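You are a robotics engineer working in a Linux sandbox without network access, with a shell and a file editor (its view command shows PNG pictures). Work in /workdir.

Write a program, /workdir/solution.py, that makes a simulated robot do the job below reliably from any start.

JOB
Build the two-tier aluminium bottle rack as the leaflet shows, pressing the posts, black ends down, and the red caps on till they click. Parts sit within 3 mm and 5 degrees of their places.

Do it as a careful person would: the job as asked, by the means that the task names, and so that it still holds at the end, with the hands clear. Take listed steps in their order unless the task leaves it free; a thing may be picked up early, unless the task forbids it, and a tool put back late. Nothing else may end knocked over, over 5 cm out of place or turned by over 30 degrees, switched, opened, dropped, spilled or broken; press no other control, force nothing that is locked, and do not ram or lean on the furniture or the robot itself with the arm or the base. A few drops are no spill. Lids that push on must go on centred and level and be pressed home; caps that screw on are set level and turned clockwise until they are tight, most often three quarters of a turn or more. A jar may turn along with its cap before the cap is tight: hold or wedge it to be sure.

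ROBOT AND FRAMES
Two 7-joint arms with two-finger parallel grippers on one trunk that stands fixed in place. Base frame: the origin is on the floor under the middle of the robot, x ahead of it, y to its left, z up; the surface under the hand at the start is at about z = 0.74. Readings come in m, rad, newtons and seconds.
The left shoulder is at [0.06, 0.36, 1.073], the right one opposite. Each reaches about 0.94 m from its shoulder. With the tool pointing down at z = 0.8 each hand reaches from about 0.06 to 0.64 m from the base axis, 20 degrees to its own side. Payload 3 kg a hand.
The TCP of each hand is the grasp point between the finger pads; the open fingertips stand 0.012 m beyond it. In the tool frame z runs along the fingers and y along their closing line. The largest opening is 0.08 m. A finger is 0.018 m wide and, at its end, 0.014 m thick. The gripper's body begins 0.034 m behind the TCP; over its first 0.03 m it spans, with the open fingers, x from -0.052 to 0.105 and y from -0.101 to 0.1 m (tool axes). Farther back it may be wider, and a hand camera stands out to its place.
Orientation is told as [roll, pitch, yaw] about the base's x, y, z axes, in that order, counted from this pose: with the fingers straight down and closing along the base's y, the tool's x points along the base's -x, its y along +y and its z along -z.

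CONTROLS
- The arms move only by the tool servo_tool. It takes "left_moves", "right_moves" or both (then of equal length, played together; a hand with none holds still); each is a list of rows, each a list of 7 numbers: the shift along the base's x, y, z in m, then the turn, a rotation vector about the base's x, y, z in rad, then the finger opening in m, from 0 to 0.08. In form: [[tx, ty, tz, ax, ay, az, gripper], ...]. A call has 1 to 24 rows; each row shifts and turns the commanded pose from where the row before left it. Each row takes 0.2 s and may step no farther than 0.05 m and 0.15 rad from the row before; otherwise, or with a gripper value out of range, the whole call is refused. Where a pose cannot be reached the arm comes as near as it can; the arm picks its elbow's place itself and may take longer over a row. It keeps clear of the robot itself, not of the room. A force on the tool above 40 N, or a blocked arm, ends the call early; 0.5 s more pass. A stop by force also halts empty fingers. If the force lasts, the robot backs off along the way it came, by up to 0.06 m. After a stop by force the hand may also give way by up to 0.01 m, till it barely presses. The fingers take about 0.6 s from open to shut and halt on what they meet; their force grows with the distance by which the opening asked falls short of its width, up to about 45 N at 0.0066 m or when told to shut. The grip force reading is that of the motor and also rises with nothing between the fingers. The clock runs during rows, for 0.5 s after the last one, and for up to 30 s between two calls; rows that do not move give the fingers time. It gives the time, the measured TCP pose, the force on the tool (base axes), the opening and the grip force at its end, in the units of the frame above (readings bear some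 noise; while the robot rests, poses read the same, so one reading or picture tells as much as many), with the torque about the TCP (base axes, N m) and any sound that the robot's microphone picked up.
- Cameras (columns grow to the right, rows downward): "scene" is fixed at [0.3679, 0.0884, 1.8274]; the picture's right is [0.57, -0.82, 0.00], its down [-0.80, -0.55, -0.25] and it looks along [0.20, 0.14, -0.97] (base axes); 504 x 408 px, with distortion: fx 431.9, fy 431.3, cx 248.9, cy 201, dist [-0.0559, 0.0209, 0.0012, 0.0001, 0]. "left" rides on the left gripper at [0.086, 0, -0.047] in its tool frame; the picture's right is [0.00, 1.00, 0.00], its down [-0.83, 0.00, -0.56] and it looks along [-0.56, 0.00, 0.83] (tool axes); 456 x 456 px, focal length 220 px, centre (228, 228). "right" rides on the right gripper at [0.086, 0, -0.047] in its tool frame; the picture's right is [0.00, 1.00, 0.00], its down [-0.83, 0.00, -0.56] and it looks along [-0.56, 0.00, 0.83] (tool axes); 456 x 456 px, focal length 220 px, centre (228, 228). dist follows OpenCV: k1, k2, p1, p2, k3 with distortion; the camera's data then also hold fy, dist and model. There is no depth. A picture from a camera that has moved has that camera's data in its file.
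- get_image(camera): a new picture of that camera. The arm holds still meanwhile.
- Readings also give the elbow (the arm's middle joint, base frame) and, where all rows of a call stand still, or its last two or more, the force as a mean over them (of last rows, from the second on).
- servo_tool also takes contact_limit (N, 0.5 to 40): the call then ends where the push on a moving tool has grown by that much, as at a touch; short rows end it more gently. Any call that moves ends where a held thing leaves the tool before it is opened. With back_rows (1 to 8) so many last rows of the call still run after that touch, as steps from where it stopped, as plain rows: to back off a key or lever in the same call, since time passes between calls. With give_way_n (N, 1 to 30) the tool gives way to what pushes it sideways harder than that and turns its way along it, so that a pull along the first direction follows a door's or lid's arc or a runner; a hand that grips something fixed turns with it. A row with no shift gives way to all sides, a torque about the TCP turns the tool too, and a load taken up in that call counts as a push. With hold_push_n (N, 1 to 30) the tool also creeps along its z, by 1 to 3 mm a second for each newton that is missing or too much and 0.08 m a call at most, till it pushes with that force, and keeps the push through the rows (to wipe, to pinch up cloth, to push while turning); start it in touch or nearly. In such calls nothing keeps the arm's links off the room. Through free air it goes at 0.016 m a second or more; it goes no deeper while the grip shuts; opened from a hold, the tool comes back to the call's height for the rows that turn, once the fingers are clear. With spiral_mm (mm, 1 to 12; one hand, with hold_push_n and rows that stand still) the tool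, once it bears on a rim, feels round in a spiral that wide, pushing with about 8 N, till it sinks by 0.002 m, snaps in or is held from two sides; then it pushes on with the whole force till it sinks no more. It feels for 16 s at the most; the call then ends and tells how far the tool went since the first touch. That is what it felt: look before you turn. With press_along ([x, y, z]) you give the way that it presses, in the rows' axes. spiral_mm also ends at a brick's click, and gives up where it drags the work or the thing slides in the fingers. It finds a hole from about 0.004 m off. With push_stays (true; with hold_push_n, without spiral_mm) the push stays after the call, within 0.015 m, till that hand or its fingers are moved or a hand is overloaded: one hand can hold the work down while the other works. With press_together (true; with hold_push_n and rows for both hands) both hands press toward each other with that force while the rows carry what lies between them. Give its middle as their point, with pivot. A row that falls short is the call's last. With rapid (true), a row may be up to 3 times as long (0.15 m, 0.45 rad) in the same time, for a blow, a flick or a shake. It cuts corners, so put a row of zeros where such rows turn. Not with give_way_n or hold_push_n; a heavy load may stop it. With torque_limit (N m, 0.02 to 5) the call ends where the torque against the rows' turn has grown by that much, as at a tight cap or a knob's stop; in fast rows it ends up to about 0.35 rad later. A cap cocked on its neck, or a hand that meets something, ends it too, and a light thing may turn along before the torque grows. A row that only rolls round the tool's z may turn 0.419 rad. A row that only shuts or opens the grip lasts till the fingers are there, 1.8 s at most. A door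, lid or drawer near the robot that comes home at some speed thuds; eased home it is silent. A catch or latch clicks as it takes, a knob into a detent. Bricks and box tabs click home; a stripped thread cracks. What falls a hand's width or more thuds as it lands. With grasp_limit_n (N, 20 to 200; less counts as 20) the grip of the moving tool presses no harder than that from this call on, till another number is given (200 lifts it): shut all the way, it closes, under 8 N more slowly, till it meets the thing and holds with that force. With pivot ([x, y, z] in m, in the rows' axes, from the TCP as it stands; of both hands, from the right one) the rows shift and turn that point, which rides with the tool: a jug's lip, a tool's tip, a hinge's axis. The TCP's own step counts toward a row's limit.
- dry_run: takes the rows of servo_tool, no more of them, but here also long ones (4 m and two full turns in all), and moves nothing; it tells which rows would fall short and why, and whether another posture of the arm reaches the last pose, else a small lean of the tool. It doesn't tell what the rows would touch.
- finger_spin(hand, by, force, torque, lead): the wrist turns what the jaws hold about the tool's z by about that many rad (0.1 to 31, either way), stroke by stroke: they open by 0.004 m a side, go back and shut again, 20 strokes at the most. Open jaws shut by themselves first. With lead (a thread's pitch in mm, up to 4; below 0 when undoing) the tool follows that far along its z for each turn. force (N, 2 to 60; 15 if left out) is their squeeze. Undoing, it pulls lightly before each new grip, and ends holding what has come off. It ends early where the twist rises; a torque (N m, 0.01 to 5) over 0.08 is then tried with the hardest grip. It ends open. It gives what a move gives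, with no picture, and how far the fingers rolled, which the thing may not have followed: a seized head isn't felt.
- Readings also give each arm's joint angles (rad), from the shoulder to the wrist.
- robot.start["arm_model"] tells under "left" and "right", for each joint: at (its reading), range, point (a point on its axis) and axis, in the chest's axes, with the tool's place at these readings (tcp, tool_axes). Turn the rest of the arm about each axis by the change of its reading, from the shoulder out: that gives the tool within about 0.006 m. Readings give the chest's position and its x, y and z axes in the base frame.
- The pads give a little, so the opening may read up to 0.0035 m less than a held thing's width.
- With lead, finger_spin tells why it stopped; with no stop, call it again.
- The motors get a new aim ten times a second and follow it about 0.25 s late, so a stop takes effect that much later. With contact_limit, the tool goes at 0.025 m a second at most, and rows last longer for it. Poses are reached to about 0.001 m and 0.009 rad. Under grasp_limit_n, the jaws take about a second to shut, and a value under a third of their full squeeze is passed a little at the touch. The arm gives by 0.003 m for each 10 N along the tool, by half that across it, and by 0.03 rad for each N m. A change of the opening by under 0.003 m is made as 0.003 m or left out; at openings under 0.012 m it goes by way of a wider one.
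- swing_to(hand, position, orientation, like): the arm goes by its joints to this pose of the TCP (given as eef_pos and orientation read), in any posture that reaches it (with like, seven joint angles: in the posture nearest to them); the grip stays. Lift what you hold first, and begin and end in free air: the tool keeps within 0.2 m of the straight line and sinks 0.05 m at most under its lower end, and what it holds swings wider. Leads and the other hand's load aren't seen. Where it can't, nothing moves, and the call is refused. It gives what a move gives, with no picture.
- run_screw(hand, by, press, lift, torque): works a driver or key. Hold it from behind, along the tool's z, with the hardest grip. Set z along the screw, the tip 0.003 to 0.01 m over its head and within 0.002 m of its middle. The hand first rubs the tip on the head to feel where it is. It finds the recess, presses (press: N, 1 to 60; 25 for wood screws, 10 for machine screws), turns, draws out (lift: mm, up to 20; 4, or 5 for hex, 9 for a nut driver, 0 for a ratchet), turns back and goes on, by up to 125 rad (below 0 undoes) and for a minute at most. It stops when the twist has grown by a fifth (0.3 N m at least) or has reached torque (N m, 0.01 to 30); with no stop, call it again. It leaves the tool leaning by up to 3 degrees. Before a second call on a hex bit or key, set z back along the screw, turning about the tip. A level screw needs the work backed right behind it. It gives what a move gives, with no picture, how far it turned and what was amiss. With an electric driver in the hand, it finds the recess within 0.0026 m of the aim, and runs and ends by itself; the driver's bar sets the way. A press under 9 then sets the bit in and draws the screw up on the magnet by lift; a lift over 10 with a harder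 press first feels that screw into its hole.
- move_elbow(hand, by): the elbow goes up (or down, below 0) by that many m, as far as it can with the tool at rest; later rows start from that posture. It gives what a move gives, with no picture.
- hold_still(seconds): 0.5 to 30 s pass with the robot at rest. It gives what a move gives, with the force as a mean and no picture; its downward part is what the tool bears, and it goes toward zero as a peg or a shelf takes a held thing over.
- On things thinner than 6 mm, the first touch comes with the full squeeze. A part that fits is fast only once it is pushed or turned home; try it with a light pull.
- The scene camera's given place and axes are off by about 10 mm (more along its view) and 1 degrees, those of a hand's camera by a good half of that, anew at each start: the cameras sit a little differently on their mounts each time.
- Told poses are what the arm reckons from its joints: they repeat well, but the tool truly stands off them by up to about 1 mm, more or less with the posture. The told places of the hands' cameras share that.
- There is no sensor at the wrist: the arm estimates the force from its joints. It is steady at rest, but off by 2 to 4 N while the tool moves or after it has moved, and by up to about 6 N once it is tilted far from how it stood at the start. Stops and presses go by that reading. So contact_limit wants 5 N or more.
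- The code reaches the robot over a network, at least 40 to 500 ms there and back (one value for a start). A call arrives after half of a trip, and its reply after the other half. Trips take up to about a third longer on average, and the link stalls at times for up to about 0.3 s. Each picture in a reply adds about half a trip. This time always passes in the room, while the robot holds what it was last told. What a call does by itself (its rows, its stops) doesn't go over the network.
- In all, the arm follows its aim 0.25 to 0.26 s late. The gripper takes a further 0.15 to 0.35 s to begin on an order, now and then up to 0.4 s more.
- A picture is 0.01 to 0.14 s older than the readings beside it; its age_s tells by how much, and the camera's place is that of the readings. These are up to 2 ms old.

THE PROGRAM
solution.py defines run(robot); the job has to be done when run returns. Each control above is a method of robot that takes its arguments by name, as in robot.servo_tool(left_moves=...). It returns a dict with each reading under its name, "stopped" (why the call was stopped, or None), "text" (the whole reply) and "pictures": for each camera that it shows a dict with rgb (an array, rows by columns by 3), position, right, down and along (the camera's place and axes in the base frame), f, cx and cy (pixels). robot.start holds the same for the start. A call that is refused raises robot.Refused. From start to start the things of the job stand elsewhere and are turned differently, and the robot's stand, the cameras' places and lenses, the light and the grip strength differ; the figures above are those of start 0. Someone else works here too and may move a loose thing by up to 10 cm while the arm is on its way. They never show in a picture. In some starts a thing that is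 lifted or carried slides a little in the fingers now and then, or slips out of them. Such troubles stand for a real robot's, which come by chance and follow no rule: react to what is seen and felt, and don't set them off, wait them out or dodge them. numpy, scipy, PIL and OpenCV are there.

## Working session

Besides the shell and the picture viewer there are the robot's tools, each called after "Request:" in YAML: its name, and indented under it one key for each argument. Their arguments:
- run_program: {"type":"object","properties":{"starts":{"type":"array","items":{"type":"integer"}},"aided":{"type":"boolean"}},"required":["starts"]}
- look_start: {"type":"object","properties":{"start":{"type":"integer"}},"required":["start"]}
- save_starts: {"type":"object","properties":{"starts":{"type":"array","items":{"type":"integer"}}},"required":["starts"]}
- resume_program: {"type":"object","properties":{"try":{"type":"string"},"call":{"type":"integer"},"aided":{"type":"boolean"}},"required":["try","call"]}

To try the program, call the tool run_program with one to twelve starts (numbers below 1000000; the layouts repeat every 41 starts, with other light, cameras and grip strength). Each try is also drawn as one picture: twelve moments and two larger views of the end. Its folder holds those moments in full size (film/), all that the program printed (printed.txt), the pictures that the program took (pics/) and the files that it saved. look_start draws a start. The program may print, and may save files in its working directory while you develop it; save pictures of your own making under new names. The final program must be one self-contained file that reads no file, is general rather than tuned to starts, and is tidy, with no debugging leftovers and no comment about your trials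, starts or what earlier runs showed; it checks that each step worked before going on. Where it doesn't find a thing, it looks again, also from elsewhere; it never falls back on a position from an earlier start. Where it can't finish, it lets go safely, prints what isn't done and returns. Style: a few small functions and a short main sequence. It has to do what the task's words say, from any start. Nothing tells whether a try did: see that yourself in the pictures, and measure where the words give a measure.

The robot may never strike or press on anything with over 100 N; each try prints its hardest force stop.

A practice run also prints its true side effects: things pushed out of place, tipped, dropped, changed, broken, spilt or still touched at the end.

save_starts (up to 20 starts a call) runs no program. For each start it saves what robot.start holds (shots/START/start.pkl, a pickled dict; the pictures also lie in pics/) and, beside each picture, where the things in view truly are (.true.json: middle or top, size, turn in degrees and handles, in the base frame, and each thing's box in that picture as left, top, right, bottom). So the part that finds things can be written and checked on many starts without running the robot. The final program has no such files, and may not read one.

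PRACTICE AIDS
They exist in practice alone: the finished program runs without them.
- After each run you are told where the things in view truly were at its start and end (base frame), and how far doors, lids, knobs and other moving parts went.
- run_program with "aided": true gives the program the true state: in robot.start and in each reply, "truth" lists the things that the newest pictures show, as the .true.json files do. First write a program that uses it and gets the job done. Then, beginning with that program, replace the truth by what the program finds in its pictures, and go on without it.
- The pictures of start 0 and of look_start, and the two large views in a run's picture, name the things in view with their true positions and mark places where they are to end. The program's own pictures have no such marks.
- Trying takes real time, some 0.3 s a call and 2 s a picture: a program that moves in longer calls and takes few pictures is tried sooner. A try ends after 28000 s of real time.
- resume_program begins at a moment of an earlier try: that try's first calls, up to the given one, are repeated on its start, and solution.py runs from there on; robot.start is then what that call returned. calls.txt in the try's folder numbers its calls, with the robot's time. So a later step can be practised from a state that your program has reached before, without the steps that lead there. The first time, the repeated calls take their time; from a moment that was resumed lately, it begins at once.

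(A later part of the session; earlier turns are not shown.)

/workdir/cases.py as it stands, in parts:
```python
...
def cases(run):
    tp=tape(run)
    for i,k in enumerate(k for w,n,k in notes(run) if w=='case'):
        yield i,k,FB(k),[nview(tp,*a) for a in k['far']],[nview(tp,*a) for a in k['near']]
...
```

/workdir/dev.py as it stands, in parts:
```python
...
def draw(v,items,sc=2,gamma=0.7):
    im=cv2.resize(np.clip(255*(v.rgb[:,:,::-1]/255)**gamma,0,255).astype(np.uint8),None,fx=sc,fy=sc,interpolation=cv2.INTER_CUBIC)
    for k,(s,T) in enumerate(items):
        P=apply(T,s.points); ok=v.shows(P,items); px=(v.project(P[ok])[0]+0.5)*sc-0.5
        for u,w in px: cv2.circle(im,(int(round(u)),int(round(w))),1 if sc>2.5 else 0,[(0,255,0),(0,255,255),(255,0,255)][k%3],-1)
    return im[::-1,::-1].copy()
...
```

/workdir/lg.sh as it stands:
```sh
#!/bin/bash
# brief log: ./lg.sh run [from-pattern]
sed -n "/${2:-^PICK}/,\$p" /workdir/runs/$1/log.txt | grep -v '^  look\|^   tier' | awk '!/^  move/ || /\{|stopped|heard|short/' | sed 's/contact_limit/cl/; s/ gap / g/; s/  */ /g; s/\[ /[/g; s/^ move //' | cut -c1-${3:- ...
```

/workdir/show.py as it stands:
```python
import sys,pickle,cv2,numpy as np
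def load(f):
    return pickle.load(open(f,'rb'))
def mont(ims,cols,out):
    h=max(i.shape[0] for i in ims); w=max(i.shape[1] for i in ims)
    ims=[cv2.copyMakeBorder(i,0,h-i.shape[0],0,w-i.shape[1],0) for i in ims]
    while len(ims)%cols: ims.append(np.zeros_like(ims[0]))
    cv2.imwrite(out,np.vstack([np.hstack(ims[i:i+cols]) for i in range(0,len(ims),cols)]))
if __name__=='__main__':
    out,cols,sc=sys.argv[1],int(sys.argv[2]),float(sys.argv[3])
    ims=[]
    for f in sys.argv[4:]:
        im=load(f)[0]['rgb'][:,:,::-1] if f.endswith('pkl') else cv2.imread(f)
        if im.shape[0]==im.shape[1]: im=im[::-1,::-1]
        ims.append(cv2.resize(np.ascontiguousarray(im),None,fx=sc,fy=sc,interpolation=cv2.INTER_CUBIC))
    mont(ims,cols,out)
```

```bash
cd /workdir && cat src/i_work.py src/j_seek.py src/z_spy.py
```

```text
# ---------------------------------------------------------------- taking and setting down

STANDING = [leeway(0.002, 0.0005, 0.003, 0.02), leeway(0.007, 0.0005, 0.003, 0.06), leeway(0.006, 0.001, 0.1, 0.1)]
LEANING = [leeway(0.002, 0.003, 0.03, 0.02), leeway(0.007, 0.004, 0.06, 0.05)]
BUILT = [leeway(0.002, 0.001, 0.002, 0.012), leeway(0.006, 0.001, 0.002, 0.05)]
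HELD = [np.array([across, 0.001, down, 0.006, swing, 0.008])
        for across, down, swing in ((0.003, 0.0003, 0.012), (0.003, 0.002, 0.05), (0.007, 0.005, 0.15))]
SEEN = 0.45


def relocate(bench, part, view, spreads):
    """Updates the part's pose from the view; tells whether it was seen about where it was."""
    others = bench.things(without=part)
    support, frame = follow(part.shape, part.frame, view, spreads, others)
    log("relocate", KINDS[part.shape].name if part.shape in KINDS else "rack", round(support, 2), fmt(frame), np.round(difference(frame, part.frame) * 1000, 1))  #dev
    bench.robot.overlay(view, [(part.shape, frame)], others)  #dev
    bench.robot.note("relocate", view=view, kind=KINDS[part.shape].name if part.shape in KINDS else "rack", frame=frame, others=others)  #dev
    if support > SEEN:
        part.frame = frame
    return support > SEEN


def check_hold(bench, hand, view):
    """Updates how the part sits in the fingers; tells whether it was seen there."""
    part, axes = hand.part, hand.tool[:3, :3]
    others = bench.things(without=part)
    pivot = pose(hand.in_hand[:3, :3].T @ hand.in_hand[:3, 3])
    shape, frame = Shape([part.shape.placed(pivot)]), hand.tool @ hand.in_hand @ inverse(pivot)
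    support, found = follow(shape, frame, view, HELD, others, axes)
    log("hold", round(support, 2), np.round(np.kron(np.eye(2), axes.T) @ difference(found, frame) * 1000, 1))  #dev
    bench.robot.overlay(view, [(shape, found)], others)  #dev
    bench.robot.note("hold", view=view, kind=KINDS[part.shape].name, frame=found @ pivot, others=others)  #dev
    if support > SEEN:
        hand.in_hand = inverse(hand.tool) @ found @ pivot
    return support > SEEN


def approach(bench, part, goals):
    """Brings a hand over the part and looks at it, till a grasp stands; gives that plan."""
    for _ in range(4):
        plan = next(grasp_plans(bench, part, goals), None)
        if not plan:
            break
        hand, tool = plan.hand, part.frame @ plan.grasp @ plan.skew
        log("PICK", KINDS[part.shape].name, hand.name, fmt(plan.grasp), round(lean_of(plan.skew), 1), plan.opening)  #dev
        take_turn(bench, hand)
        hand.opening = plan.opening
        travel(bench, hand, raised(tool, 0.045))
        if not relocate(bench, part, hand.look(), LEANING if part.shape is SHELF else STANDING):
            bench.lose(part)
            raise Trouble(f"the {KINDS[part.shape].name} is not where it was")
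        if gaps(part.frame @ plan.grasp @ plan.skew, tool)[0] < 0.004:
            return plan
    raise Trouble(f"no way to take the {KINDS[part.shape].name}")


def pick(bench, part, goals):
    """Takes the part up for one of the goals; gives the hand and that goal."""
    plan, kind = approach(bench, part, goals), KINDS[part.shape]
    hand, tool = plan.hand, part.frame @ plan.grasp @ plan.skew
    hand.go(raised(tool, 0.03))
    if hand.move(tool, step=0.005, contact_limit=8) or gaps(hand.tool, tool)[0] < 0.003:
        hand.grip(0)
    if abs(hand.gap - kind.width * MM) > (3 + 20 * lean_of(plan.skew)) * MM:
        hand.grip(plan.opening)
        hand.go(raised(hand.aim, 0.05), step=0.015)
        bench.lose(part)
        raise Trouble(f"the fingers missed the {kind.name}")
    bench.loose.remove(part)
    hand.part, hand.in_hand = part, plan.skew @ inverse(hand.tool) @ part.frame
    if lean_of(plan.skew):
        hand.in_hand = inverse(plan.grasp)
    hand.go(raised(hand.aim, 0.025 + 0.13 * lean_of(plan.skew)), step=0.008)
    check_hold(bench, hand, hand.look())
    return hand, plan.goal


def release(bench, hand):
    """Opens the fingers and draws them off; gives the part, which counts as loose."""
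    part, hand.part = hand.part, None
    part.frame = hand.tool @ hand.in_hand
    bench.loose.append(part)
    hand.grip((KINDS[part.shape].width + 12) * MM)
    hand.go(raised(hand.aim, 0.05), step=0.015)
    return part


def push(hand, tool, force):
    """Straight down to this pose, or till the force is met; gives the way that is left."""
    hand.move(raised(tool, -(4 + 0.5 * force) * MM), step=0.002 if force < 10 else 0.001, contact_limit=force)
    log("LEFT TO GO", np.round(difference(hand.tool, tool) * 1000, 1))  #dev
    return difference(hand.tool, tool)[2]


def set_down(bench, hand, goal):
    travel(bench, hand, raised(goal, 0.03) @ inverse(hand.in_hand))
    check_hold(bench, hand, hand.look())
    hand.go(raised(goal, 0.015) @ inverse(hand.in_hand))
    push(hand, goal @ inverse(hand.in_hand), 6)
    return release(bench, hand)


# ---------------------------------------------------------------- building

def line_up(bench, hand, place, height):
    """Holds the part over its place, and looks at both."""
    tool = raised(bench.rack.frame @ place, height) @ inverse(hand.in_hand)
    hides_rack = hand.part.shape is SHELF
    if hides_rack and height > 0.05:
        tool = raised(tool, 0.075) @ pose((-0.07, 0, 0))
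    if gaps(tool, hand.tool)[0] > 0.05:
        travel(bench, hand, tool)
    else:
        hand.go(tool)
    view = hand.look()
    check_hold(bench, hand, view)
    if (height > 0.05 or not hides_rack) and not relocate(bench, bench.rack, view, BUILT):
        raise Trouble("the rack is not where it was")


def insert(bench, hand, place):
    """Lowers the held part home; where it catches, it lifts it, looks again and feels round."""
    kind = KINDS[hand.part.shape]
    line_up(bench, hand, place, (kind.entry + 40) * MM)
    hand.sounds = ""
    for attempt in range(4):
        line_up(bench, hand, place, (kind.entry + 8) * MM)
        seat = bench.rack.frame @ place @ inverse(hand.in_hand)
        hand.go(raised(seat, (kind.entry + 3) * MM), raised(seat, (kind.entry + 3) * MM))
        left = push(hand, seat, 8)
        if left > kind.entry * MM / 2 and attempt:
            hand.move(hand.aim, rest=2, hold_push_n=12, spiral_mm=3 + attempt, press_along=[0, 0, -1])
            hand.aim = hand.tool
            left = difference(hand.tool, seat)[2]
        if left > 1.5 * MM or kind.clicks and "snap" not in hand.sounds:
            left = push(hand, seat, 15)
        if left < (6 if kind.clicks else 2.5) * MM:
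            return
        hand.go(raised(hand.aim, (kind.entry + 8) * MM - left), step=0.005)
    raise Trouble(f"the {kind.name} would not go in")


def press_home(bench, hand, part):
    """Presses on the part's top with the shut fingers till it clicks."""
    top = apply(part.frame, Z * part.shape.points[:, 2].max())
    tool = tool_pose(top + 0.012 * UP, yaw_of(hand.aim))
    hand.go(raised(tool, 0.02))
    hand.grip(0.004)
    hand.go(raised(tool, 0.006))
    for force in (18, 27, 36):
        push(hand, tool, force)
        if "snap" in hand.sounds:
            break
    hand.go(raised(tool, 0.02), step=0.01)
    hand.grip(0.032)


def fit(bench, shape, place):
    """Fetches a part of this shape and puts it in its place, given in the rack's frame."""
    goals = alike(shape, bench.rack.frame @ place)
    parts = sorted((part for part in bench.loose if part.shape is shape), key=lambda part: part.frame[0, 3])
    part = next((part for part in parts if next(grasp_plans(bench, part, goals), None)), parts[0])
    hand, goal = pick(bench, part, goals)
    place = min(alike(shape, place), key=lambda place: gaps(bench.rack.frame @ place, goal)[1])
    insert(bench, hand, place)
    release(bench, hand)
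    part.frame = bench.rack.frame @ place
    if KINDS[shape].clicks and "snap" not in hand.sounds:
        press_home(bench, hand, part)
    view = hand.look()
    relocate(bench, bench.rack, view, BUILT)
    relocate(bench, part, view, [leeway(0.001, 0.001, 0.02, 0.02)])
    log("PLACED", KINDS[shape].name, np.round(difference(part.frame, bench.rack.frame @ place) * 1000, 1), repr(hand.sounds))  #dev
    bench.loose.remove(part)
    bench.add_to_rack(shape, place)


def build_place(bench):
    """Before the tray and to its left, which leaves room to take the rails, and within the right arm's reach."""
    shoulder, (x, y) = bench.right.shoulder, bench.tray.frame[:2, 3]
    y = min(y + 0.2, shoulder[1] + 0.545)
    x = min(x - 0.32, shoulder[0] - 0.05 + np.sqrt(0.755 ** 2 - (y + 0.11 - shoulder[1]) ** 2))
    return pose((x, y, TABLE), -np.pi / 2)


def bring_base(bench):
    """Sets the base frame down where both hands reach it, and finds its front."""
    base = next(part for part in bench.loose if part.shape is BASE)
    hand, goal = pick(bench, base, alike(BASE, build_place(bench)))
    set_down(bench, hand, goal)
    bench.loose.remove(base)
    bench.rack = base
    bench.add_to_rack(BASE, np.eye(4))
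    for _ in range(2):
        travel(bench, hand, looking_at(apply(base.frame, [0, -0.04, 0.02]), 0.2, yaw_of(base.frame) + np.pi / 2, 0))
        view = hand.look()
        relocate(bench, base, view, BUILT)
        face = np.array([[(x, -60, z) for z in range(9, 20)] for x in range(-72, 72)]) * MM
        colours = view.sample(view.rgb, view.project(apply(base.frame, face))[0])
        red = np.percentile((colours[..., 0] / (colours[..., 1] + 5)).reshape(3, -1), 80, axis=1)
        log("red", red)  #dev
        if red[1] > 1.15 * max(red[0], red[2]):
            return
        base.frame = base.frame @ pose(yaw=np.pi)
    raise Trouble("the base frame's FRONT label was not found")


def leaflet():
    """The steps after the first: each a list of (shape, place in the base frame's axes)."""
    def at(shape, x, y, z, quarters=0):
        return shape, pose(np.array([x, y, z]) * MM, quarters * np.pi / 2)

    return [[at(SHELF, 0, 0, 24)],
            [at(LONG_POST, x, y, 28) for x, y in CORNERS],
            [at(JOINT, x, y, 108, quarters) for quarters, (x, y) in enumerate(CORNERS)],
            [at(SHORT_RAIL, x, 0, 128, 1) for x in (-110, 110)] + [at(LONG_RAIL, 0, y, 128) for y in (-50, 50)],
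            [at(SHELF, 0, 0, 148)],
            [at(CAP, x, -50, 152) for x in (-110, 110)] + [at(SHORT_POST, x, 50, 152) for x in (-110, 110)],
            [at(GUARD, 0, 50, 179)]]


def run(robot):
    robot = Spy(robot)  #dev
    bench = Bench(robot)
    survey(bench)
    bring_base(bench)
    for step in leaflet():
        for shape, place in sorted(step, key=lambda item: (KINDS[item[0]].name, -(bench.rack.frame @ item[1])[0, 3])):
            fit(bench, shape, place)
    for hand in bench.hands:
        park(bench, hand)

# ---------------------------------------------------------------- finding a part that has strayed

def look_round(bench, point, distance):
    """Pictures of the point from above and from the sides, each from as near as there is room."""
    hand = min(bench.hands, key=lambda hand: np.linalg.norm(point - hand.shoulder) + 0.1 * hand.side)
    take_turn(bench, hand)
    hand.opening, views = 0.08, []
    obstacles = np.vstack([bench.obstacles(), bench.leaflet_stand()])
    for yaw, pitch in ((0.9, 0.1), (0, 0.45), (-0.4, -0.05), (-1.5, 0.1), (-2.6, 0.1)):
        for further, less in itertools.product(np.arange(0, 0.2, 0.03), (0, 0.2, 0.4)):
            tool = looking_at(point, distance + further, hand.bearing(pose(point)) + hand.side * yaw, pitch - less)
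            if hand.reaches(tool) and has_room(hand, raised(tool, -0.015), 0.08, obstacles, TABLE):
                travel(bench, hand, tool)
                views.append(hand.look())
                break
    return views


def scattered(shape, hint, tops, count, random):
    """Random poses in which the part may have come to rest round the hint: mostly level, and some leaning."""
    level = Rotation.create_group("O")[random.integers(24, size=count)]
    if shape.points.std(0).min() > 0 and np.sort(shape.points.std(0))[1] > 0.03:
        level = Rotation.identity(count)
    lean = random.normal(size=(count, 3)) * random.choice([0, 0.12, 0.35], (count, 1))
    turns = Rotation.from_rotvec(np.outer(random.uniform(0, 2 * np.pi, count), UP)) * Rotation.from_rotvec(lean) * level
    poses = np.tile(np.eye(4, dtype=np.float32), (count, 1, 1))
    poses[:, :3, :3] = turns.as_matrix()
    places = hint[:2] + random.normal(size=(count, 2)) * 0.08
    cells = np.clip((places - hint[:2]) / 0.01 + 30.5, 0, 60).astype(int)
    floors = TABLE + (tops[cells[:, 0], cells[:, 1]] - TABLE) * random.choice([0, 0, 0.1, 0.25, 0.5, 0.85, 1], count)
    lowest = (poses[:, 2, :3] @ (box_corners(shape.boxes) - shape.middle).T).min(1)
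    poses[:, :3, 3] = np.column_stack([places, floors - lowest + 0.002])
    return poses


def candidates(bench, shape, hint, views, count=8):
    """Rough poses of the part: random ones are scored in all views, and the better ones bred."""
    random = np.random.default_rng(0)
    centred = Shape([shape.placed(pose(-shape.middle))])
    chosen = random.permutation(len(shape.points))
    radius = np.linalg.norm(centred.points, axis=1).max()
    tops = np.full((61, 61), TABLE)
    points = bench.obstacles()
    cells = np.clip((points[:, :2] - hint[:2]) / 0.01 + 30.5, 0, 60).astype(int)
    np.maximum.at(tops, tuple(cells.T), points[:, 2])
    tops = cv2.dilate(tops, np.ones((11, 11)))

    def best(poses, blur, points, keep):
        scores = sum(view.match(centred, chosen[:points], poses, blur) for view in views)
        return poses[np.argsort(-scores)[:keep]]

    poses = np.concatenate([best(scattered(shape, hint, tops, 20000, random), 4, 30, 100) for _ in range(30)])
    for blur, step, keep in ((4, 0.005, 1500), (3, 0.004, 700), (3, 0.003, 300), (2, 0.002, 150), (2, 0.002, 80)):
        brood = np.repeat(poses[:, None], 16, 1)
        noise = random.normal(size=(len(poses), 15, 6)) * step
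        brood[:, 1:, :3, 3] += noise[..., :3]
        turn = Rotation.from_rotvec((noise[..., 3:] / (np.abs(centred.points).max(0)[[1, 2, 0]] + np.abs(centred.points).max(0)[[2, 0, 1]]) * 1.3).reshape(-1, 3)).as_matrix()
        brood[:, 1:, :3, :3] = brood[:, 1:, :3, :3] @ turn.reshape(-1, 15, 3, 3)
        scores = sum(view.match(centred, chosen[:80], brood.reshape(-1, 4, 4), blur) for view in views).reshape(-1, 16)
        order = np.argsort(-scores.max(1))[:keep]
        poses = brood[order, scores.argmax(1)[order]]
    found = []
    for frame in poses:
        if sum(np.linalg.norm(frame[:3, 3] - other[:3, 3]) < 0.012 for other in found) < 3:
            found.append(frame)
    return [frame.astype(float) @ pose(-shape.middle) for frame in found[:count]]



import pickle, time, os
LOG = open("log.txt", "w")
def log(*a):
    print(*a, file=LOG, flush=True)
def fmt(T): return f"{np.round(T[:3,3]*1000,1)} yaw {np.degrees(yaw_of(T)):.1f} tilt {np.degrees(np.arccos(min(1,abs(T[2,2])))):.1f}"
np.set_printoptions(linewidth=200, suppress=True)
class Spy:
    def __init__(s, robot):
        s.r = robot; s.start = robot.start; s.Refused = robot.Refused; s.n = 0; s.last = robot.start; s.k = 0; s.im = None; s.drop = None
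        s.notes = open("notes.pkl", "wb")
        s.tape = open("tape.pkl", "wb"); pickle.dump(("start", {}, robot.start), s.tape)
    def __getattr__(s, name):
        def call(**kw):
            if name == "servo_tool" and s.drop is not None:
                key = next(k for k in kw if k.endswith("_moves")); rows = kw[key]
                if rows[0][6] == 0 and len(kw) == 1 and max(np.abs(np.array(rows)[:, :3]).max(1)) > 0.01:
                    if s.drop < len(rows):
                        j = max(0, s.drop); s.drop = None
                        kw = {key: (rows[:j] + [r[:6] + [0.034] for r in rows[j:j + 3]])[:24]}
                        s.r.servo_tool(**kw); s.n += 1; pickle.dump((name, kw, s.last), s.tape)
                        kw = {key: [[0.0] * 7] * 2}; log("INJECTED DROP")
                    else:
                        s.drop -= len(rows)
            r = getattr(s.r, name)(**kw); s.n += 1; s.last = r
            pickle.dump((name, kw, r), s.tape); s.tape.flush()
            return r
        return call
    def extra(s, h):
        t = [l for l in s.last["text"].split("\n") if not l.startswith(("left", "right", "chest", "clock", "stops so far"))]
        t = ["TOUCH" if "changed by as much" in l else l[:230] for l in t]
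        return f"#{s.n} t={s.last['clock']} F={s.last[h + '_ft_force']} " + " | ".join(t)
    def note(s, what, view=None, others=(), **kw):
        if view is not None:
            kw.update(camera=view.camera, others=[(KINDS[sh].name if sh in KINDS else "rim" if sh is RIM else "rack", T) for sh, T in others])
        pickle.dump((what, s.n, kw), s.notes); s.notes.flush()
    def keep(s, picture, hand):
        s.im = None; log(f"  look #{s.n} {hand.name}")
    def overlay(s, v, items, others):
        if s.im is None:
            s.im = cv2.resize(np.clip(255 * (v.rgb[:, :, ::-1] / 255) ** 0.7, 0, 255).astype(np.uint8), None, fx=2, fy=2, interpolation=cv2.INTER_CUBIC); s.k = 0
        for sh, T in items:
            P = apply(T, sh.points); ok = v.shows(P, items + list(others))
            for u, w in (v.project(P[ok])[0] + 0.5) * 2 - 0.5:
                cv2.circle(s.im, (int(round(u)), int(round(w))), 0, [(0, 255, 0), (255, 0, 255), (0, 255, 255)][s.k % 3], -1)
        s.k += 1
        cv2.imwrite(f"o{s.n:03d}.jpg", s.im, [1, 93, cv2.IMWRITE_JPEG_SAMPLING_FACTOR, cv2.IMWRITE_JPEG_SAMPLING_FACTOR_444])

_run = run
def run(robot):
    global BENCH
    try:
        _run(robot)
        print("DONE")
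    except Exception as e:
        b = BENCH
        log("EXC", __import__("traceback").format_exc()[-600:])
        print("EXC", repr(e)[:80], "call", b.robot.n, "built", len(b.built))
        try:
            for h in b.hands:
                if h.part and not h.holds():
                    h.part.frame = h.tool @ h.in_hand; b.lose(h.part); h.part = None; h.grip(0.05)
            for p in b.missing:
                c = np.array([*p.middle()[:2], TABLE + 0.02])
                h = b.right if c[1] < 0.25 else b.left
                take_turn(b, h); h.opening = 0.08
                for d, yaw, pitch in ((0.33, 0, 0.35), (0.28, 1.2, 0.2), (0.28, -1.2, 0.2), (0.28, 0, -0.1)):
                    t = looking_at(c, d, yaw, pitch)
                    if h.reaches(t):
                        travel(b, h, t); v = h.look()
                        b.robot.note("seek", view=v, kind=KINDS[p.shape].name, frame=p.frame, others=b.things(), built=[(KINDS[s].name, T) for s, T in b.built])
            for h in b.hands: park(b, h)
        except Exception as e:
            print("EXC2", repr(e)[:80])
_init = Bench.__init__
def _i(s, r):
    global BENCH
    BENCH = s; _init(s, r)
Bench.__init__ = _i
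```

```bash
cd /workdir; ls runs; ls runs/014_start8 | head -30; cat dev.py cases.py t7.py e3.py
```

```text
002_start1
004_start0
005_start0
006_start0
007_start11
007_start13
007_start20
007_start24
007_start26
007_start29
007_start31
007_start33
007_start35
007_start8
008_start0
009_start0
010_start0
011_start1
011_start2
011_start3
011_start4
011_start6
011_start7
012_start1
013_start1
014_start2
014_start29
014_start30
014_start31
014_start37
014_start8
015_start14
015_start9
calls.txt
film
film.png
log.txt
notes.pkl
o033.jpg
o038.jpg
o042.jpg
o049.jpg
o053.jpg
o058.jpg
o061.jpg
o064.jpg
o069.jpg
o072.jpg
o077.jpg
o081.jpg
o083.jpg
o089.jpg
o092.jpg
o097.jpg
o101.jpg
o103.jpg
o115.jpg
o119.jpg
o124.jpg
o128.jpg
o130.jpg
o142.jpg
o146.jpg
import glob,pickle,sys,time,json
for f in sorted(glob.glob('/workdir/src/[a-y]_*.py')): exec(compile(open(f).read(),f,'exec'))
from show import mont
np.set_printoptions(linewidth=200,suppress=True,precision=2)
def loadv(f,mount=np.eye(4)):
    p,t,P,R,g=pickle.load(open(f,'rb')); return View(p,pose(P,axes=R),g,mount)
def draw(v,items,sc=2,gamma=0.7):
    im=cv2.resize(np.clip(255*(v.rgb[:,:,::-1]/255)**gamma,0,255).astype(np.uint8),None,fx=sc,fy=sc,interpolation=cv2.INTER_CUBIC)
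    for k,(s,T) in enumerate(items):
        P=apply(T,s.points); ok=v.shows(P,items); px=(v.project(P[ok])[0]+0.5)*sc-0.5
        for u,w in px: cv2.circle(im,(int(round(u)),int(round(w))),1 if sc>2.5 else 0,[(0,255,0),(0,255,255),(255,0,255)][k%3],-1)
    return im[::-1,::-1].copy()
def truth(i):
    T={}
    for f in glob.glob(f'/workdir/shots/{i}/pics/*.true.json'):
        for t in json.load(open(f))['things']: T[(t['name'],tuple(t['centre']))]=t
    return lambda n:[t for k,t in sorted(T.items()) if k[0]==n]
def fmt(T): return f"{np.round(T[:3,3]*1000,1)} yaw {np.degrees(yaw_of(T)):.1f} tilt {np.degrees(np.arccos(min(1,abs(T[2,2])))):.1f}"
def tape(run):
    f=open(f'/workdir/runs/{run}/tape.pkl','rb'); out=[]
    while True:
        try: out.append(pickle.load(f))
        except EOFError: return out
def tview(tp,n,mount):
    name,kw,r=tp[n]; h=kw['camera']
    pic=r['pictures'][h]
    while h+'_orientation' not in r: n-=1; r=tp[n][2]
    ro,pi,ya=r[h+'_orientation']
    return View(pic,tool_pose(r[h+'_eef_pos'],ya,pi,ro),r[h+'_finger_gap'],mount)
def mnt(*v): return nudged(np.eye(4),np.array(v)*1e-3)
def log(*a): print(*a)
def notes(run):
    f=open(f'/workdir/runs/{run}/notes.pkl','rb'); out=[]
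    while True:
        try: out.append(pickle.load(f))
        except EOFError: return out
def nview(tp,n,camera):
    v=tview(tp,n,np.eye(4)); v.camera=camera; return v
BYNAME={k.name:s for s,k in KINDS.items()}
from dev import *
import dev
class FB(Bench):
    def __init__(s,k):
        s.hands=[]; s.loose=[]; s.missing=[]; s.built=[]; s.rack=s.tray=None
        for n,T in k['things']:
            if n=='rack':
                s.rack=Part(BASE,T)
                for m,P in k['built']: s.add_to_rack(BYNAME[m],P)
            elif n=='rim': s.tray=Part(RIM,T)
            else: s.loose.append(Part(BYNAME[n],T))
def cases(run):
    tp=tape(run)
    for i,k in enumerate(k for w,n,k in notes(run) if w=='case'):
        yield i,k,FB(k),[nview(tp,*a) for a in k['far']],[nview(tp,*a) for a in k['near']]
def crop(v,items,sc=3,half=50):
    im=draw(v,items,sc=sc); s,T=items[0]
    c=((455-v.project(apply(T,s.middle))[0]+0.5)*sc).astype(int); h=half*sc
    im=cv2.copyMakeBorder(im,h,h,h,h,0); c=np.clip(c,0,456*sc)
    return im[c[1]:c[1]+2*h,c[0]:c[0]+2*h]
from cases import *
ims=[]
for i,k,b,far,near in cases(sys.argv[1]):
    sh=BYNAME[k['kind']]; t0=time.time()
    for v in far: v.forget(b.things())
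    C=candidates(b,sh,k['hint'],far); t1=time.time()
    out=[]
    for F in C:
        sc,F=settle(sh,F,far,leeway(.002,.002,.06,.06),b.things(),(2,2,1.5))
        su,F=refine(sh,F,far,leeway(.003,.003,.1,.1),b.things())
        out.append((sc,su,F))
    out.sort(key=lambda o:-o[0])
    print(i,k['kind'],k['truth'] and (k['truth']['centre'],k['truth']['tilt']),f'{t1-t0:.0f}s {time.time()-t1:.0f}s')
    for sc,su,F in out[:5]: print('    ',round(sc,2),round(su,2),np.round(apply(F,sh.middle)*1000),round(np.degrees(np.arccos(F[2,2]))),end='')
    print(flush=True)
    ims.append(crop(far[1],[(sh,out[0][2])]))
mont(ims,4,'m.jpg')

def run(robot):
    robot = Spy(robot)
    bench = Bench(robot)
    rnd = np.random.default_rng(int(robot.start["left_eef_pos"][0] * 1e4))
    survey(bench); bring_base(bench)
    todo = [item for step in leaflet() for item in sorted(step, key=lambda item: (KINDS[item[0]].name, -(bench.rack.frame @ item[1])[0, 3]))]
    for shape, place in todo[:3]:
        fit(bench, shape, place)
    for k in (3, 5, 6, 14, 15, 16, 9, 11, 18, 7):
        shape, place = todo[k]
        try:
            goals = alike(shape, bench.rack.frame @ place)
            part = min((p for p in bench.loose if p.shape is shape), key=lambda p: p.frame[0, 3])
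            hand, goal = pick(bench, part, goals)
            robot.drop = int(rnd.integers(2, 11))
            travel(bench, hand, raised(goal, 0.06) @ inverse(hand.in_hand))
            robot.drop = 0
            hand.go(raised(hand.aim, 0.02))
        except Trouble as e:
            log("TROUBLE", e)
            h = next((h for h in bench.hands if h.part), None)
            if not h: continue
            part.frame = h.tool @ h.in_hand; h.part = None; h.grip(0.05)
            try:
                c = np.array([*part.middle()[:2], TABLE + 0.02])
                truths = []
                keep = robot.keep
                def keep2(p, hh): keep(p, hh); truths.append((robot.n, robot.last.get("truth")))
                robot.keep = keep2
                far = look_round(bench, c, 0.27); nf = [t[0] for t in truths]
                known = [p.middle() for p in bench.loose if p.shape is shape] + [apply(bench.rack.frame @ T, s.middle) for s, T in bench.built if s is shape] + SEENAT
                last = KINDS[shape].name.split()[-1]; first = KINDS[shape].name.split()[0]
                cand = [t for _, tr in truths for t in (tr or []) if last in t["name"] and first in t["name"] and all(np.linalg.norm(t["centre"] - k) > 0.012 for k in known)]
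                near = []; t = None
                if cand:
                    t = cand[0]; SEENAT.append(np.array(t["centre"]))
                    near = look_round(bench, np.array(t["centre"]), 0.15)
                robot.keep = keep
                print(KINDS[shape].name, t and (t["centre"], t["yaw"], t["tilt"]), len(far), len(near))
                robot.note("case", kind=KINDS[shape].name, hint=c, truth=t, far=[(n, v.camera) for n, v in zip(nf, far)], near=[(n[0], v.camera) for n, v in zip(truths[len(nf):], near)],
                           things=[(KINDS[sh].name if sh in KINDS else "rim" if sh is RIM else "rack", T) for sh, T in bench.things()], built=[(KINDS[s].name, T) for s, T in bench.built])
            except Trouble as e:
                print("trouble in look", e)
SEENAT = []
```

View /workdir/start0/pics/000_scene.png

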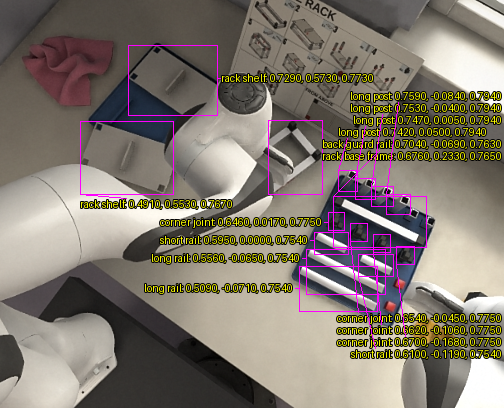

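View /workdir/runs/014_start30/film.png

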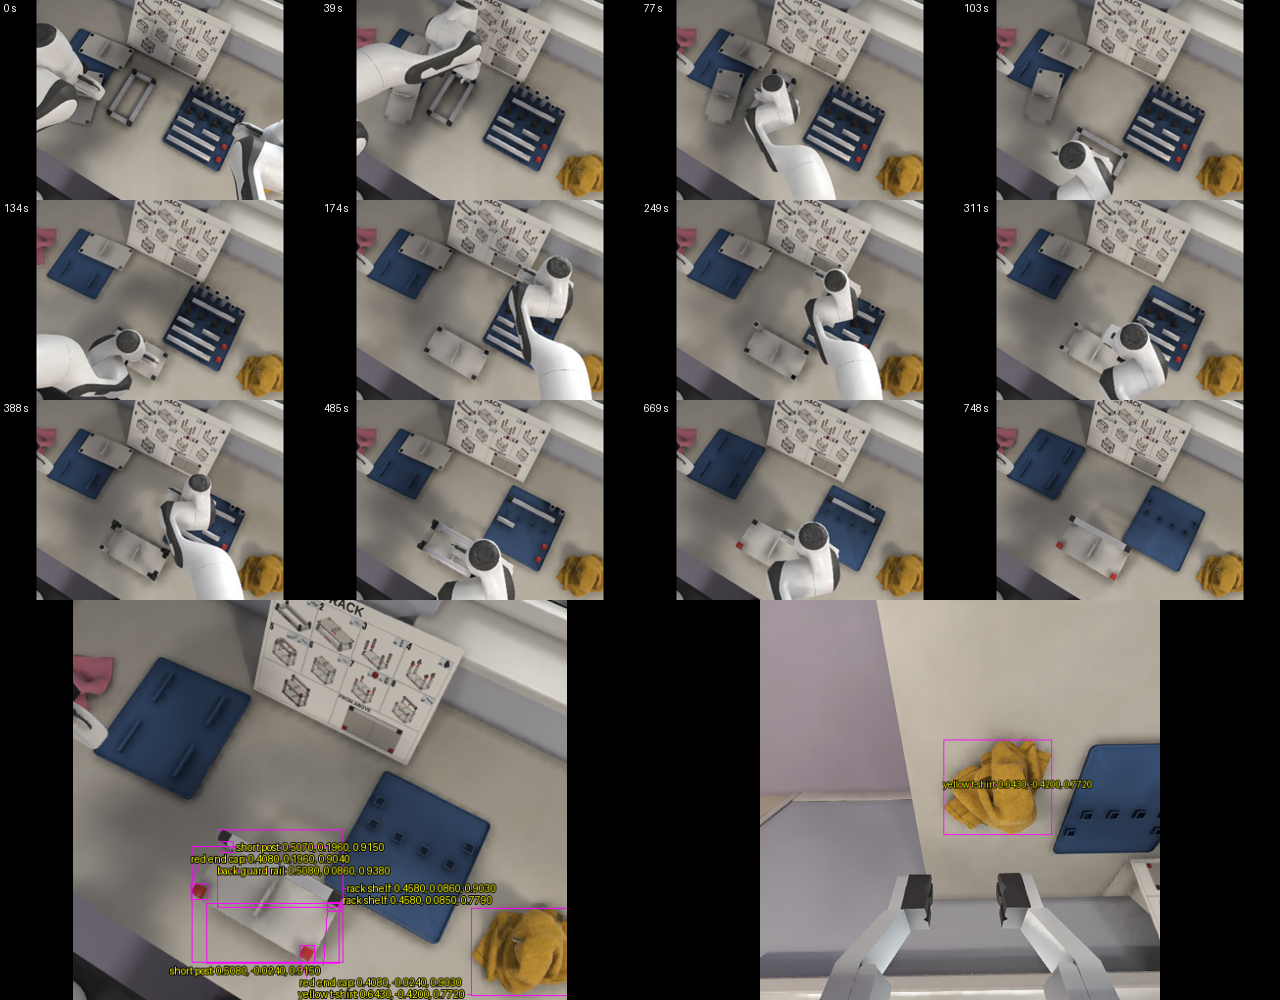

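```bash
cd /workdir && ./lg.sh 014_start30 '^PICK' 200 | sed -n 1,70p; cat plan_all.py tab.py
```

```text
PICK base frame right [-30. -50. 22.5] yaw -0.0 tilt 0.0 0.0 0.034
relocate base frame 0.72 [659.4 229.6 740.1] yaw 0.9 tilt 0.2 [-0.4 -0.5 0.4 0.1 1.2 -4.6]
right [629.7 178.7 762.7] yaw 0.9 tilt 0.3 err [-0.5 -0.4 0.2 2. -0.3 0.1] g0.034 {'cl': 8} #37 t=75.9 F=[-1.7, 1.3, 2.3] 
hold 0.67 [-0.2 -0.3 -0.2 -7.5 -0. 1.6]
hold 0.7 [-1.3 0.9 0. 4.4 -0.6 1.3]
right [506.2 54. 763.2] yaw 90.2 tilt 0.3 err [-0.1 0.2 7.4 3.3 1.1 -0.8] g0.0198 {'cl': 6} #46 t=90.1 F=[-0.2, -1.5, -1.2] TOUCH
LEFT TO GO [-0.1 0.2 0.4 3.3 1.1 -0.8]
relocate rack 0.8 [455.1 86.1 740.2] yaw 89.8 tilt 0.1 [-0. 0.2 -0.4 -0.8 -0.6 -1.9]
red [0.97835034 0.9794374 0.9706927 ]
relocate rack 0.81 [455.2 85.9 739.8] yaw -89.9 tilt 0.1 [0.1 -0.2 -0.4 -0.7 -0.3 4.6]
red [1.0102633 1.6773865 1.008511 ]
PICK shelf left [0. 0. 20.] yaw -90.0 tilt 0.0 0.0 0.02
relocate shelf 0.87 [557.6 422.5 754.5] yaw 16.5 tilt 6.4 [-0.4 0.4 -0. 0.2 6.4 -3.8]
left [554.8 422.2 774.3] yaw -73.4 tilt 6.3 err [-0.6 0.3 -0.1 -3.1 0.7 1.7] g0.0196 {'cl': 8} #59 t=116.9 F=[-0.1, 0.1, -0.2] 
hold 0.77 [-0.5 -0.9 -0.1 0.1 1.9 -2.9]
hold 0.81 [-0. 0.6 0.2 1.7 -0.2 -1.6]
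relocate rack 0.8 [456.3 86.5 739.9] yaw -89.8 tilt 0.1 [1.2 0.7 0.1 -1. -0.8 0.9]
hold 0.84 [1.1 -0.7 0.2 -0.6 -13.4 1. ]
left [456.3 86.1 784.8] yaw 0.1 tilt 0.1 err [-0. -0.8 8.5 -0.5 -10.5 0.7] g0.0059 {'cl': 8} #71 t=134.4 F=[1.0, 1.7, -1.7] TOUCH
LEFT TO GO [-0. -0.8 0.5 -0.5 -10.5 0.7]
relocate rack 0.81 [456.5 86.7 739.9] yaw -89.8 tilt 0.1 [0.1 0.1 0. 0.3 0.4 0.7]
relocate shelf 0.8 [457.4 86.7 764.6] yaw 90.2 tilt 0.1 [1. 0.2 0.7 0.3 1.2 0.5]
PLACED shelf [0.9 0. 0.7 0.1 0.8 -0.2] ''
PICK long post right [0. 0. 90.5] yaw 90.0 tilt 5.7 0.0 0.029
relocate long post 0.79 [828. -137. 743.8] yaw -89.9 tilt 0.0 [0.8 -0. 0.1 -0.9 -0.7 2.3]
right [827.4 -136.8 834.2] yaw 0.0 tilt 5.6 err [-0.6 0.2 -0.1 2.1 3.2 -1.1] g0.0288 {'cl': 8} #80 t=149.4 F=[-1.1, 0.6, 0.6] 
hold 0.79 [-0.1 0.8 -0.1 5.3 4. -2.7]
hold 0.89 [-0.2 -0.4 -0.1 -0.9 -2. -0.6]
relocate rack 0.69 [456.7 86.1 739.5] yaw -89.9 tilt 0.1 [0.3 -0.6 -0.4 1. 0.1 -1.4]
hold 0.86 [0.1 -0.1 0.1 -0.2 -1.4 -0.2]
relocate rack 0.67 [457. 86.1 739.2] yaw -90.0 tilt 0.1 [0.3 -0. -0.3 -0.4 0.9 -2. ]
right [506.7 -24. 859.8] yaw -0.1 tilt 5.5 err [0.1 0.3 10.3 -4.4 3.5 1.3] g0.0196 {'cl': 8} #91 t=165.2 F=[-1.1, 0.1, 0.8] TOUCH
LEFT TO GO [0.1 0.3 2.3 -4.4 3.5 1.3]
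right [506.3 -24.3 858.6] yaw -0.1 tilt 5.8 err [-0.3 -0. 12.6 -5.4 -1.5 2.2] g0.0196 {'cl': 15} #92 t=167.7 F=[-0.2, -0.9, -2.7] heard: snap | TOUCH
LEFT TO GO [-0.3 -0. 1.1 -5.4 -1.5 2.2]
relocate rack 0.67 [457.5 85.7 739.3] yaw -89.7 tilt 0.1 [0.5 -0.3 0.1 -0.5 0.4 5.5]
relocate long post 0.85 [506.8 -23.9 767.8] yaw -90.0 tilt 0.1 [-0.3 0.1 0.8 -0.4 -2.7 -0.7]
PLACED long post [-1.4 0.1 0.7 0.1 -3.1 -6.2] 'snap'
PICK long post right [0. 0. 90.5] yaw 90.0 tilt 11.5 0.0 0.029
relocate long post 0.78 [827.8 -91.8 743.8] yaw -89.8 tilt 0.0 [0.6 0.1 -0. -0.6 -0.5 4.5]
right [827.6 -91.8 834.7] yaw -0.0 tilt 11.7 err [-0.2 0. 0.4 -2.1 -4. -3.8] g0.0286 {'cl': 8} #100 t=178.6 F=[1.9, 1.8, 0.7] 
hold 0.79 [-1.1 0.6 -0.3 3.4 9. -1.6]
hold 0.78 [0.5 -0.2 -0.1 1.5 -8.6 -1. ]
relocate rack 0.72 [456.8 86. 740.2] yaw -89.5 tilt 0.1 [-0.7 0.3 0.8 0.2 -1.2 2.8]
hold 0.76 [1.2 -0.1 0.3 0.4 -8.9 -0.6]
relocate rack 0.67 [456.2 86. 740.4] yaw -89.7 tilt 0.1 [-0.6 0. 0.3 0.2 -1.3 -2.4]
right [505.8 196.2 859.9] yaw 0.2 tilt 11.2 err [-0.1 0.3 8.4 -0.4 1.7 3.9] g0.0196 {'cl': 8} #111 t=195.0 F=[1.6, 0.8, 1.7] TOUCH
LEFT TO GO [-0.1 0.3 0.4 -0.4 1.7 3.9]
right [505.9 196.7 859.9] yaw -0.3 tilt 11.1 err [-0. 0.8 11.9 -7.2 2.7 -4.5] g0.0196 {'cl': 15} #112 t=197.6 F=[0.5, 0.7, 1.4] TOUCH
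LEFT TO GO [-0. 0.8 0.4 -7.2 2.7 -4.5]
right [506.2 196.5 880.8] yaw -0.1 tilt 0.2 err [0.8 0.4 13.1 -3. 1. 2.4] g0.0034 {'cl': 18} #118 t=207.6 F=[0.7, 1.5, 0.6] heard: snap | TOUCH
LEFT TO GO [0.8 0.4 0.1 -3. 1. 2.4]
relocate rack 0.71 [456.7 85.9 740.4] yaw -89.8 tilt 0.1 [0.5 -0.1 -0. -0.1 0.1 -1.7]
relocate long post 0.76 [505.5 196.2 768.6] yaw -89.8 tilt 0.4 [-0. -0.1 -0. -1.2 -5.6 -1.6]
PLACED long post [-0.7 0. 0. -1.1 -5.7 0.1] 'snap'
PICK long post right [0. 0. 90.5] yaw 90.0 tilt 17.2 0.0 0.029
relocate long post 0.75 [827.6 -46.9 743.7] yaw -90.0 tilt 0.0 [0.3 0. -0.1 -0.4 -0.5 1.4]
right [827.2 -47.3 833.3] yaw 0.1 tilt 17.3 err [-0.4 -0.3 -0.9 -0.4 -2. 1.6] g0.0284 {'cl': 8} #126 t=218.6 F=[0.8, 1.3, 0.1] 
hold 0.81 [-1.2 0.2 -0.3 -2.9 11.6 1.2]
hold 0.88 [0. -0. 0.2 0.8 -2.2 -0.8]
relocate rack 0.68 [456.6 85.9 740.1] yaw -89.6 tilt 0.2 [-0.1 -0. -0.3 0.8 -0.8 1.9]
hold 0.84 [-0.2 -0.2 0.1 -0.7 0.2 -0.6]
relocate rack 0.65 [456.5 85.8 740. ] yaw -89.6 tilt 0.2 [-0.2 -0.1 -0.1 0.9 -0.8 1.7]
right [405. -24.6 858.8] yaw 0.5 tilt 18.1 err [-0.3 0.6 9.9 -0.3 0.4 0.6] g0.0196 {'cl': 8} #137 t=234.8 F=[-0.2, 0.0, 2.7] TOUCH
LEFT TO GO [-0.3 0.6 1.9 -0.3 0.4 0.6]
right [405.3 -24.9 857.5] yaw 0.4 tilt 18.0 err [-0. 0.3 12.1 1.5 2.4 -0.8] g0.0196 {'cl': 15} #138 t=237.3 F=[0.3, 0.5, 0.3] heard: snap | TOUCH
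LEFT TO GO [-0. 0.3 0.6 1.5 2.4 -0.8]
relocate rack 0.69 [457. 85.7 739.7] yaw -89.6 tilt 0.3 [0.6 -0.1 -0.3 1.4 -0.5 -0.2]
relocate long post 0.85 [406.7 -24.7 767.6] yaw -89.7 tilt 0.2 [-0.6 -0. 0.1 -1.4 4.8 -3. ]
PLACED long post [-1.1 0.1 0.6 -2.8 5.4 -2.7] 'snap'
from dev import *
import sys
class R: pass
def mk(i):
    r=R(); r.start=pickle.load(open(f'shots/{i}/start.pkl','rb')); b=Bench(r); t=truth(i)
    g=t('back guard rail')
    if not g: return None
    g=g[0]; yaw=np.radians(g['yaw']); yaw=wrapped(yaw+np.pi/2,np.pi)-np.pi/2
    tray=pose((*g['centre'][:2],TABLE+0.004),yaw); b.tray=Part(RIM,tray)
    b.loose=[Part(s,tray@pose((x*MM,y*MM,0))) for s,x,y in TRAY_PLACES]
    for n,s in (('rack shelf',SHELF),('rack base frame',BASE)):
        for x in t(n):
            b.loose.append(Part(s,pose(np.array(x['centre'])-UP*x['size'][2]/2,np.radians(x['yaw']))))
    return b
if __name__=='__main__':
  for i in (map(int,sys.argv[1:]) if sys.argv[1:] else range(40)):
    b=mk(i)
    if not b: print(i,'no guard'); continue
    t0=time.time(); out=[]
    goal=build_place(b)
    base=[p for p in b.loose if p.shape is BASE]
    def show(p,pl,goal):
        if pl is None: out.append(f'NO {KINDS[p.shape].name} {np.round(p.frame[:2,3],2)} {np.degrees(yaw_of(p.frame)):.0f};'); return
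        l=lean_of(goal@pl.grasp)+10*lean_of(pl.skew)
        if l>0.25 : out.append(f'{KINDS[p.shape].name[:7]} {pl.hand.name[0]} {l:.1f} {np.round(pl.grasp[:3,3]*1000).astype(int)};')
    if base:
        show(base[0],next(grasp_plans(b,base[0],alike(BASE,goal)),None),goal); b.loose.remove(base[0])
    b.rack=Part(BASE,goal); b.add_to_rack(BASE,np.eye(4))
    for step in leaflet():
        for shape, place in sorted(step, key=lambda item: (KINDS[item[0]].name, -(b.rack.frame @ item[1])[0, 3])):
            ps=sorted((p for p in b.loose if p.shape is shape),key=lambda p:p.frame[0,3])
            if ps:
                for p in ps:
                    pl=next(grasp_plans(b,p,alike(shape,goal@place)),None)
                    if pl: break
                show(p,pl,goal@place); b.loose.remove(p)
            b.add_to_rack(shape,place)
    print(i,f'{time.time()-t0:.0f}s',' '.join(out),flush=True)
import re,sys,numpy as np
for run in sys.argv[2:]:
    print('==',run)
    row=None
    for l in open(f'runs/{run}/log.txt'):
        l=re.sub(r' +',' ',l.strip()).replace('[ ','[')
        if l.startswith('PICK'):
            row=' '.join(l.split()[1:3])[:10]+' '+l.split('tilt ')[1][:4]; cum=np.zeros(6); first=True
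        elif row is None: continue
        elif l.startswith('move') and 'contact' in l and first:
            row+=' y'+l.split('yaw ')[1].split('.')[0]; first=False
        elif l.startswith('hold'):
            v=np.array(l.split('[')[1].rstrip(']').split(),float); cum+=v
            row+=f' |{cum[0]:.1f} {cum[1]:.1f} {cum[2]:.1f} {cum[4]:.0f}'
        elif l.startswith('LEFT'):
            row+=' L'+l.split('[')[1].split()[2]
        elif 'snap' in l and l.startswith('move'): row+='*'
        elif l.startswith('PLACED'):
            if re.search(sys.argv[1],row): print(row)
            row=None
```

```bash
cd /workdir && cat show.py && cat > t10.py <<'E'
from cases import *
ims=[]
for i,k,b,far,near in cases('015_start9'):
    print(i,k['kind'],k['truth'] and (k['truth']['centre'],k['truth']['tilt']),k['hint'].round(3),len(far),len(near))
    v=(near or far)[1]
    im=draw(v,[],sc=1)
    if near: im=cv2.resize(im[128:328,128:328],None,fx=1.6,fy=1.6,interpolation=cv2.INTER_CUBIC)
    else: im=cv2.resize(im,(320,320))
    ims.append(im)
mont(ims,4,'m.jpg')
E
python3 t10.py
```

```text
import sys,pickle,cv2,numpy as np
def load(f):
    return pickle.load(open(f,'rb'))
def mont(ims,cols,out):
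    h=max(i.shape[0] for i in ims); w=max(i.shape[1] for i in ims)
    ims=[cv2.copyMakeBorder(i,0,h-i.shape[0],0,w-i.shape[1],0) for i in ims]
    while len(ims)%cols: ims.append(np.zeros_like(ims[0]))
    cv2.imwrite(out,np.vstack([np.hstack(ims[i:i+cols]) for i in range(0,len(ims),cols)]))
if __name__=='__main__':
    out,cols,sc=sys.argv[1],int(sys.argv[2]),float(sys.argv[3])
    ims=[]
    for f in sys.argv[4:]:
        im=load(f)[0]['rgb'][:,:,::-1] if f.endswith('pkl') else cv2.imread(f)
        if im.shape[0]==im.shape[1]: im=im[::-1,::-1]
        ims.append(cv2.resize(np.ascontiguousarray(im),None,fx=sc,fy=sc,interpolation=cv2.INTER_CUBIC))
    mont(ims,cols,out)
0 long post ([0.591, -0.169, 0.774], 90) [ 0.55 -0.11  0.76] 5 5
1 corner joint ([0.458, -0.12, 0.757], 90) [ 0.45 -0.06  0.76] 5 5
2 corner joint ([0.602, -0.055, 0.776], 23) [ 0.57 -0.01  0.76] 5 5
3 red cap None [ 0.48 -0.2   0.76] 5 0
4 red cap None [0.44 0.02 0.76] 5 0
5 short post None [ 0.64 -0.2   0.76] 5 0
6 long rail ([0.494, -0.031, 0.758], 67) [0.47 0.   0.76] 5 5
7 guard rail ([0.728, -0.167, 0.763], 90) [ 0.65 -0.12  0.76] 5 5
```

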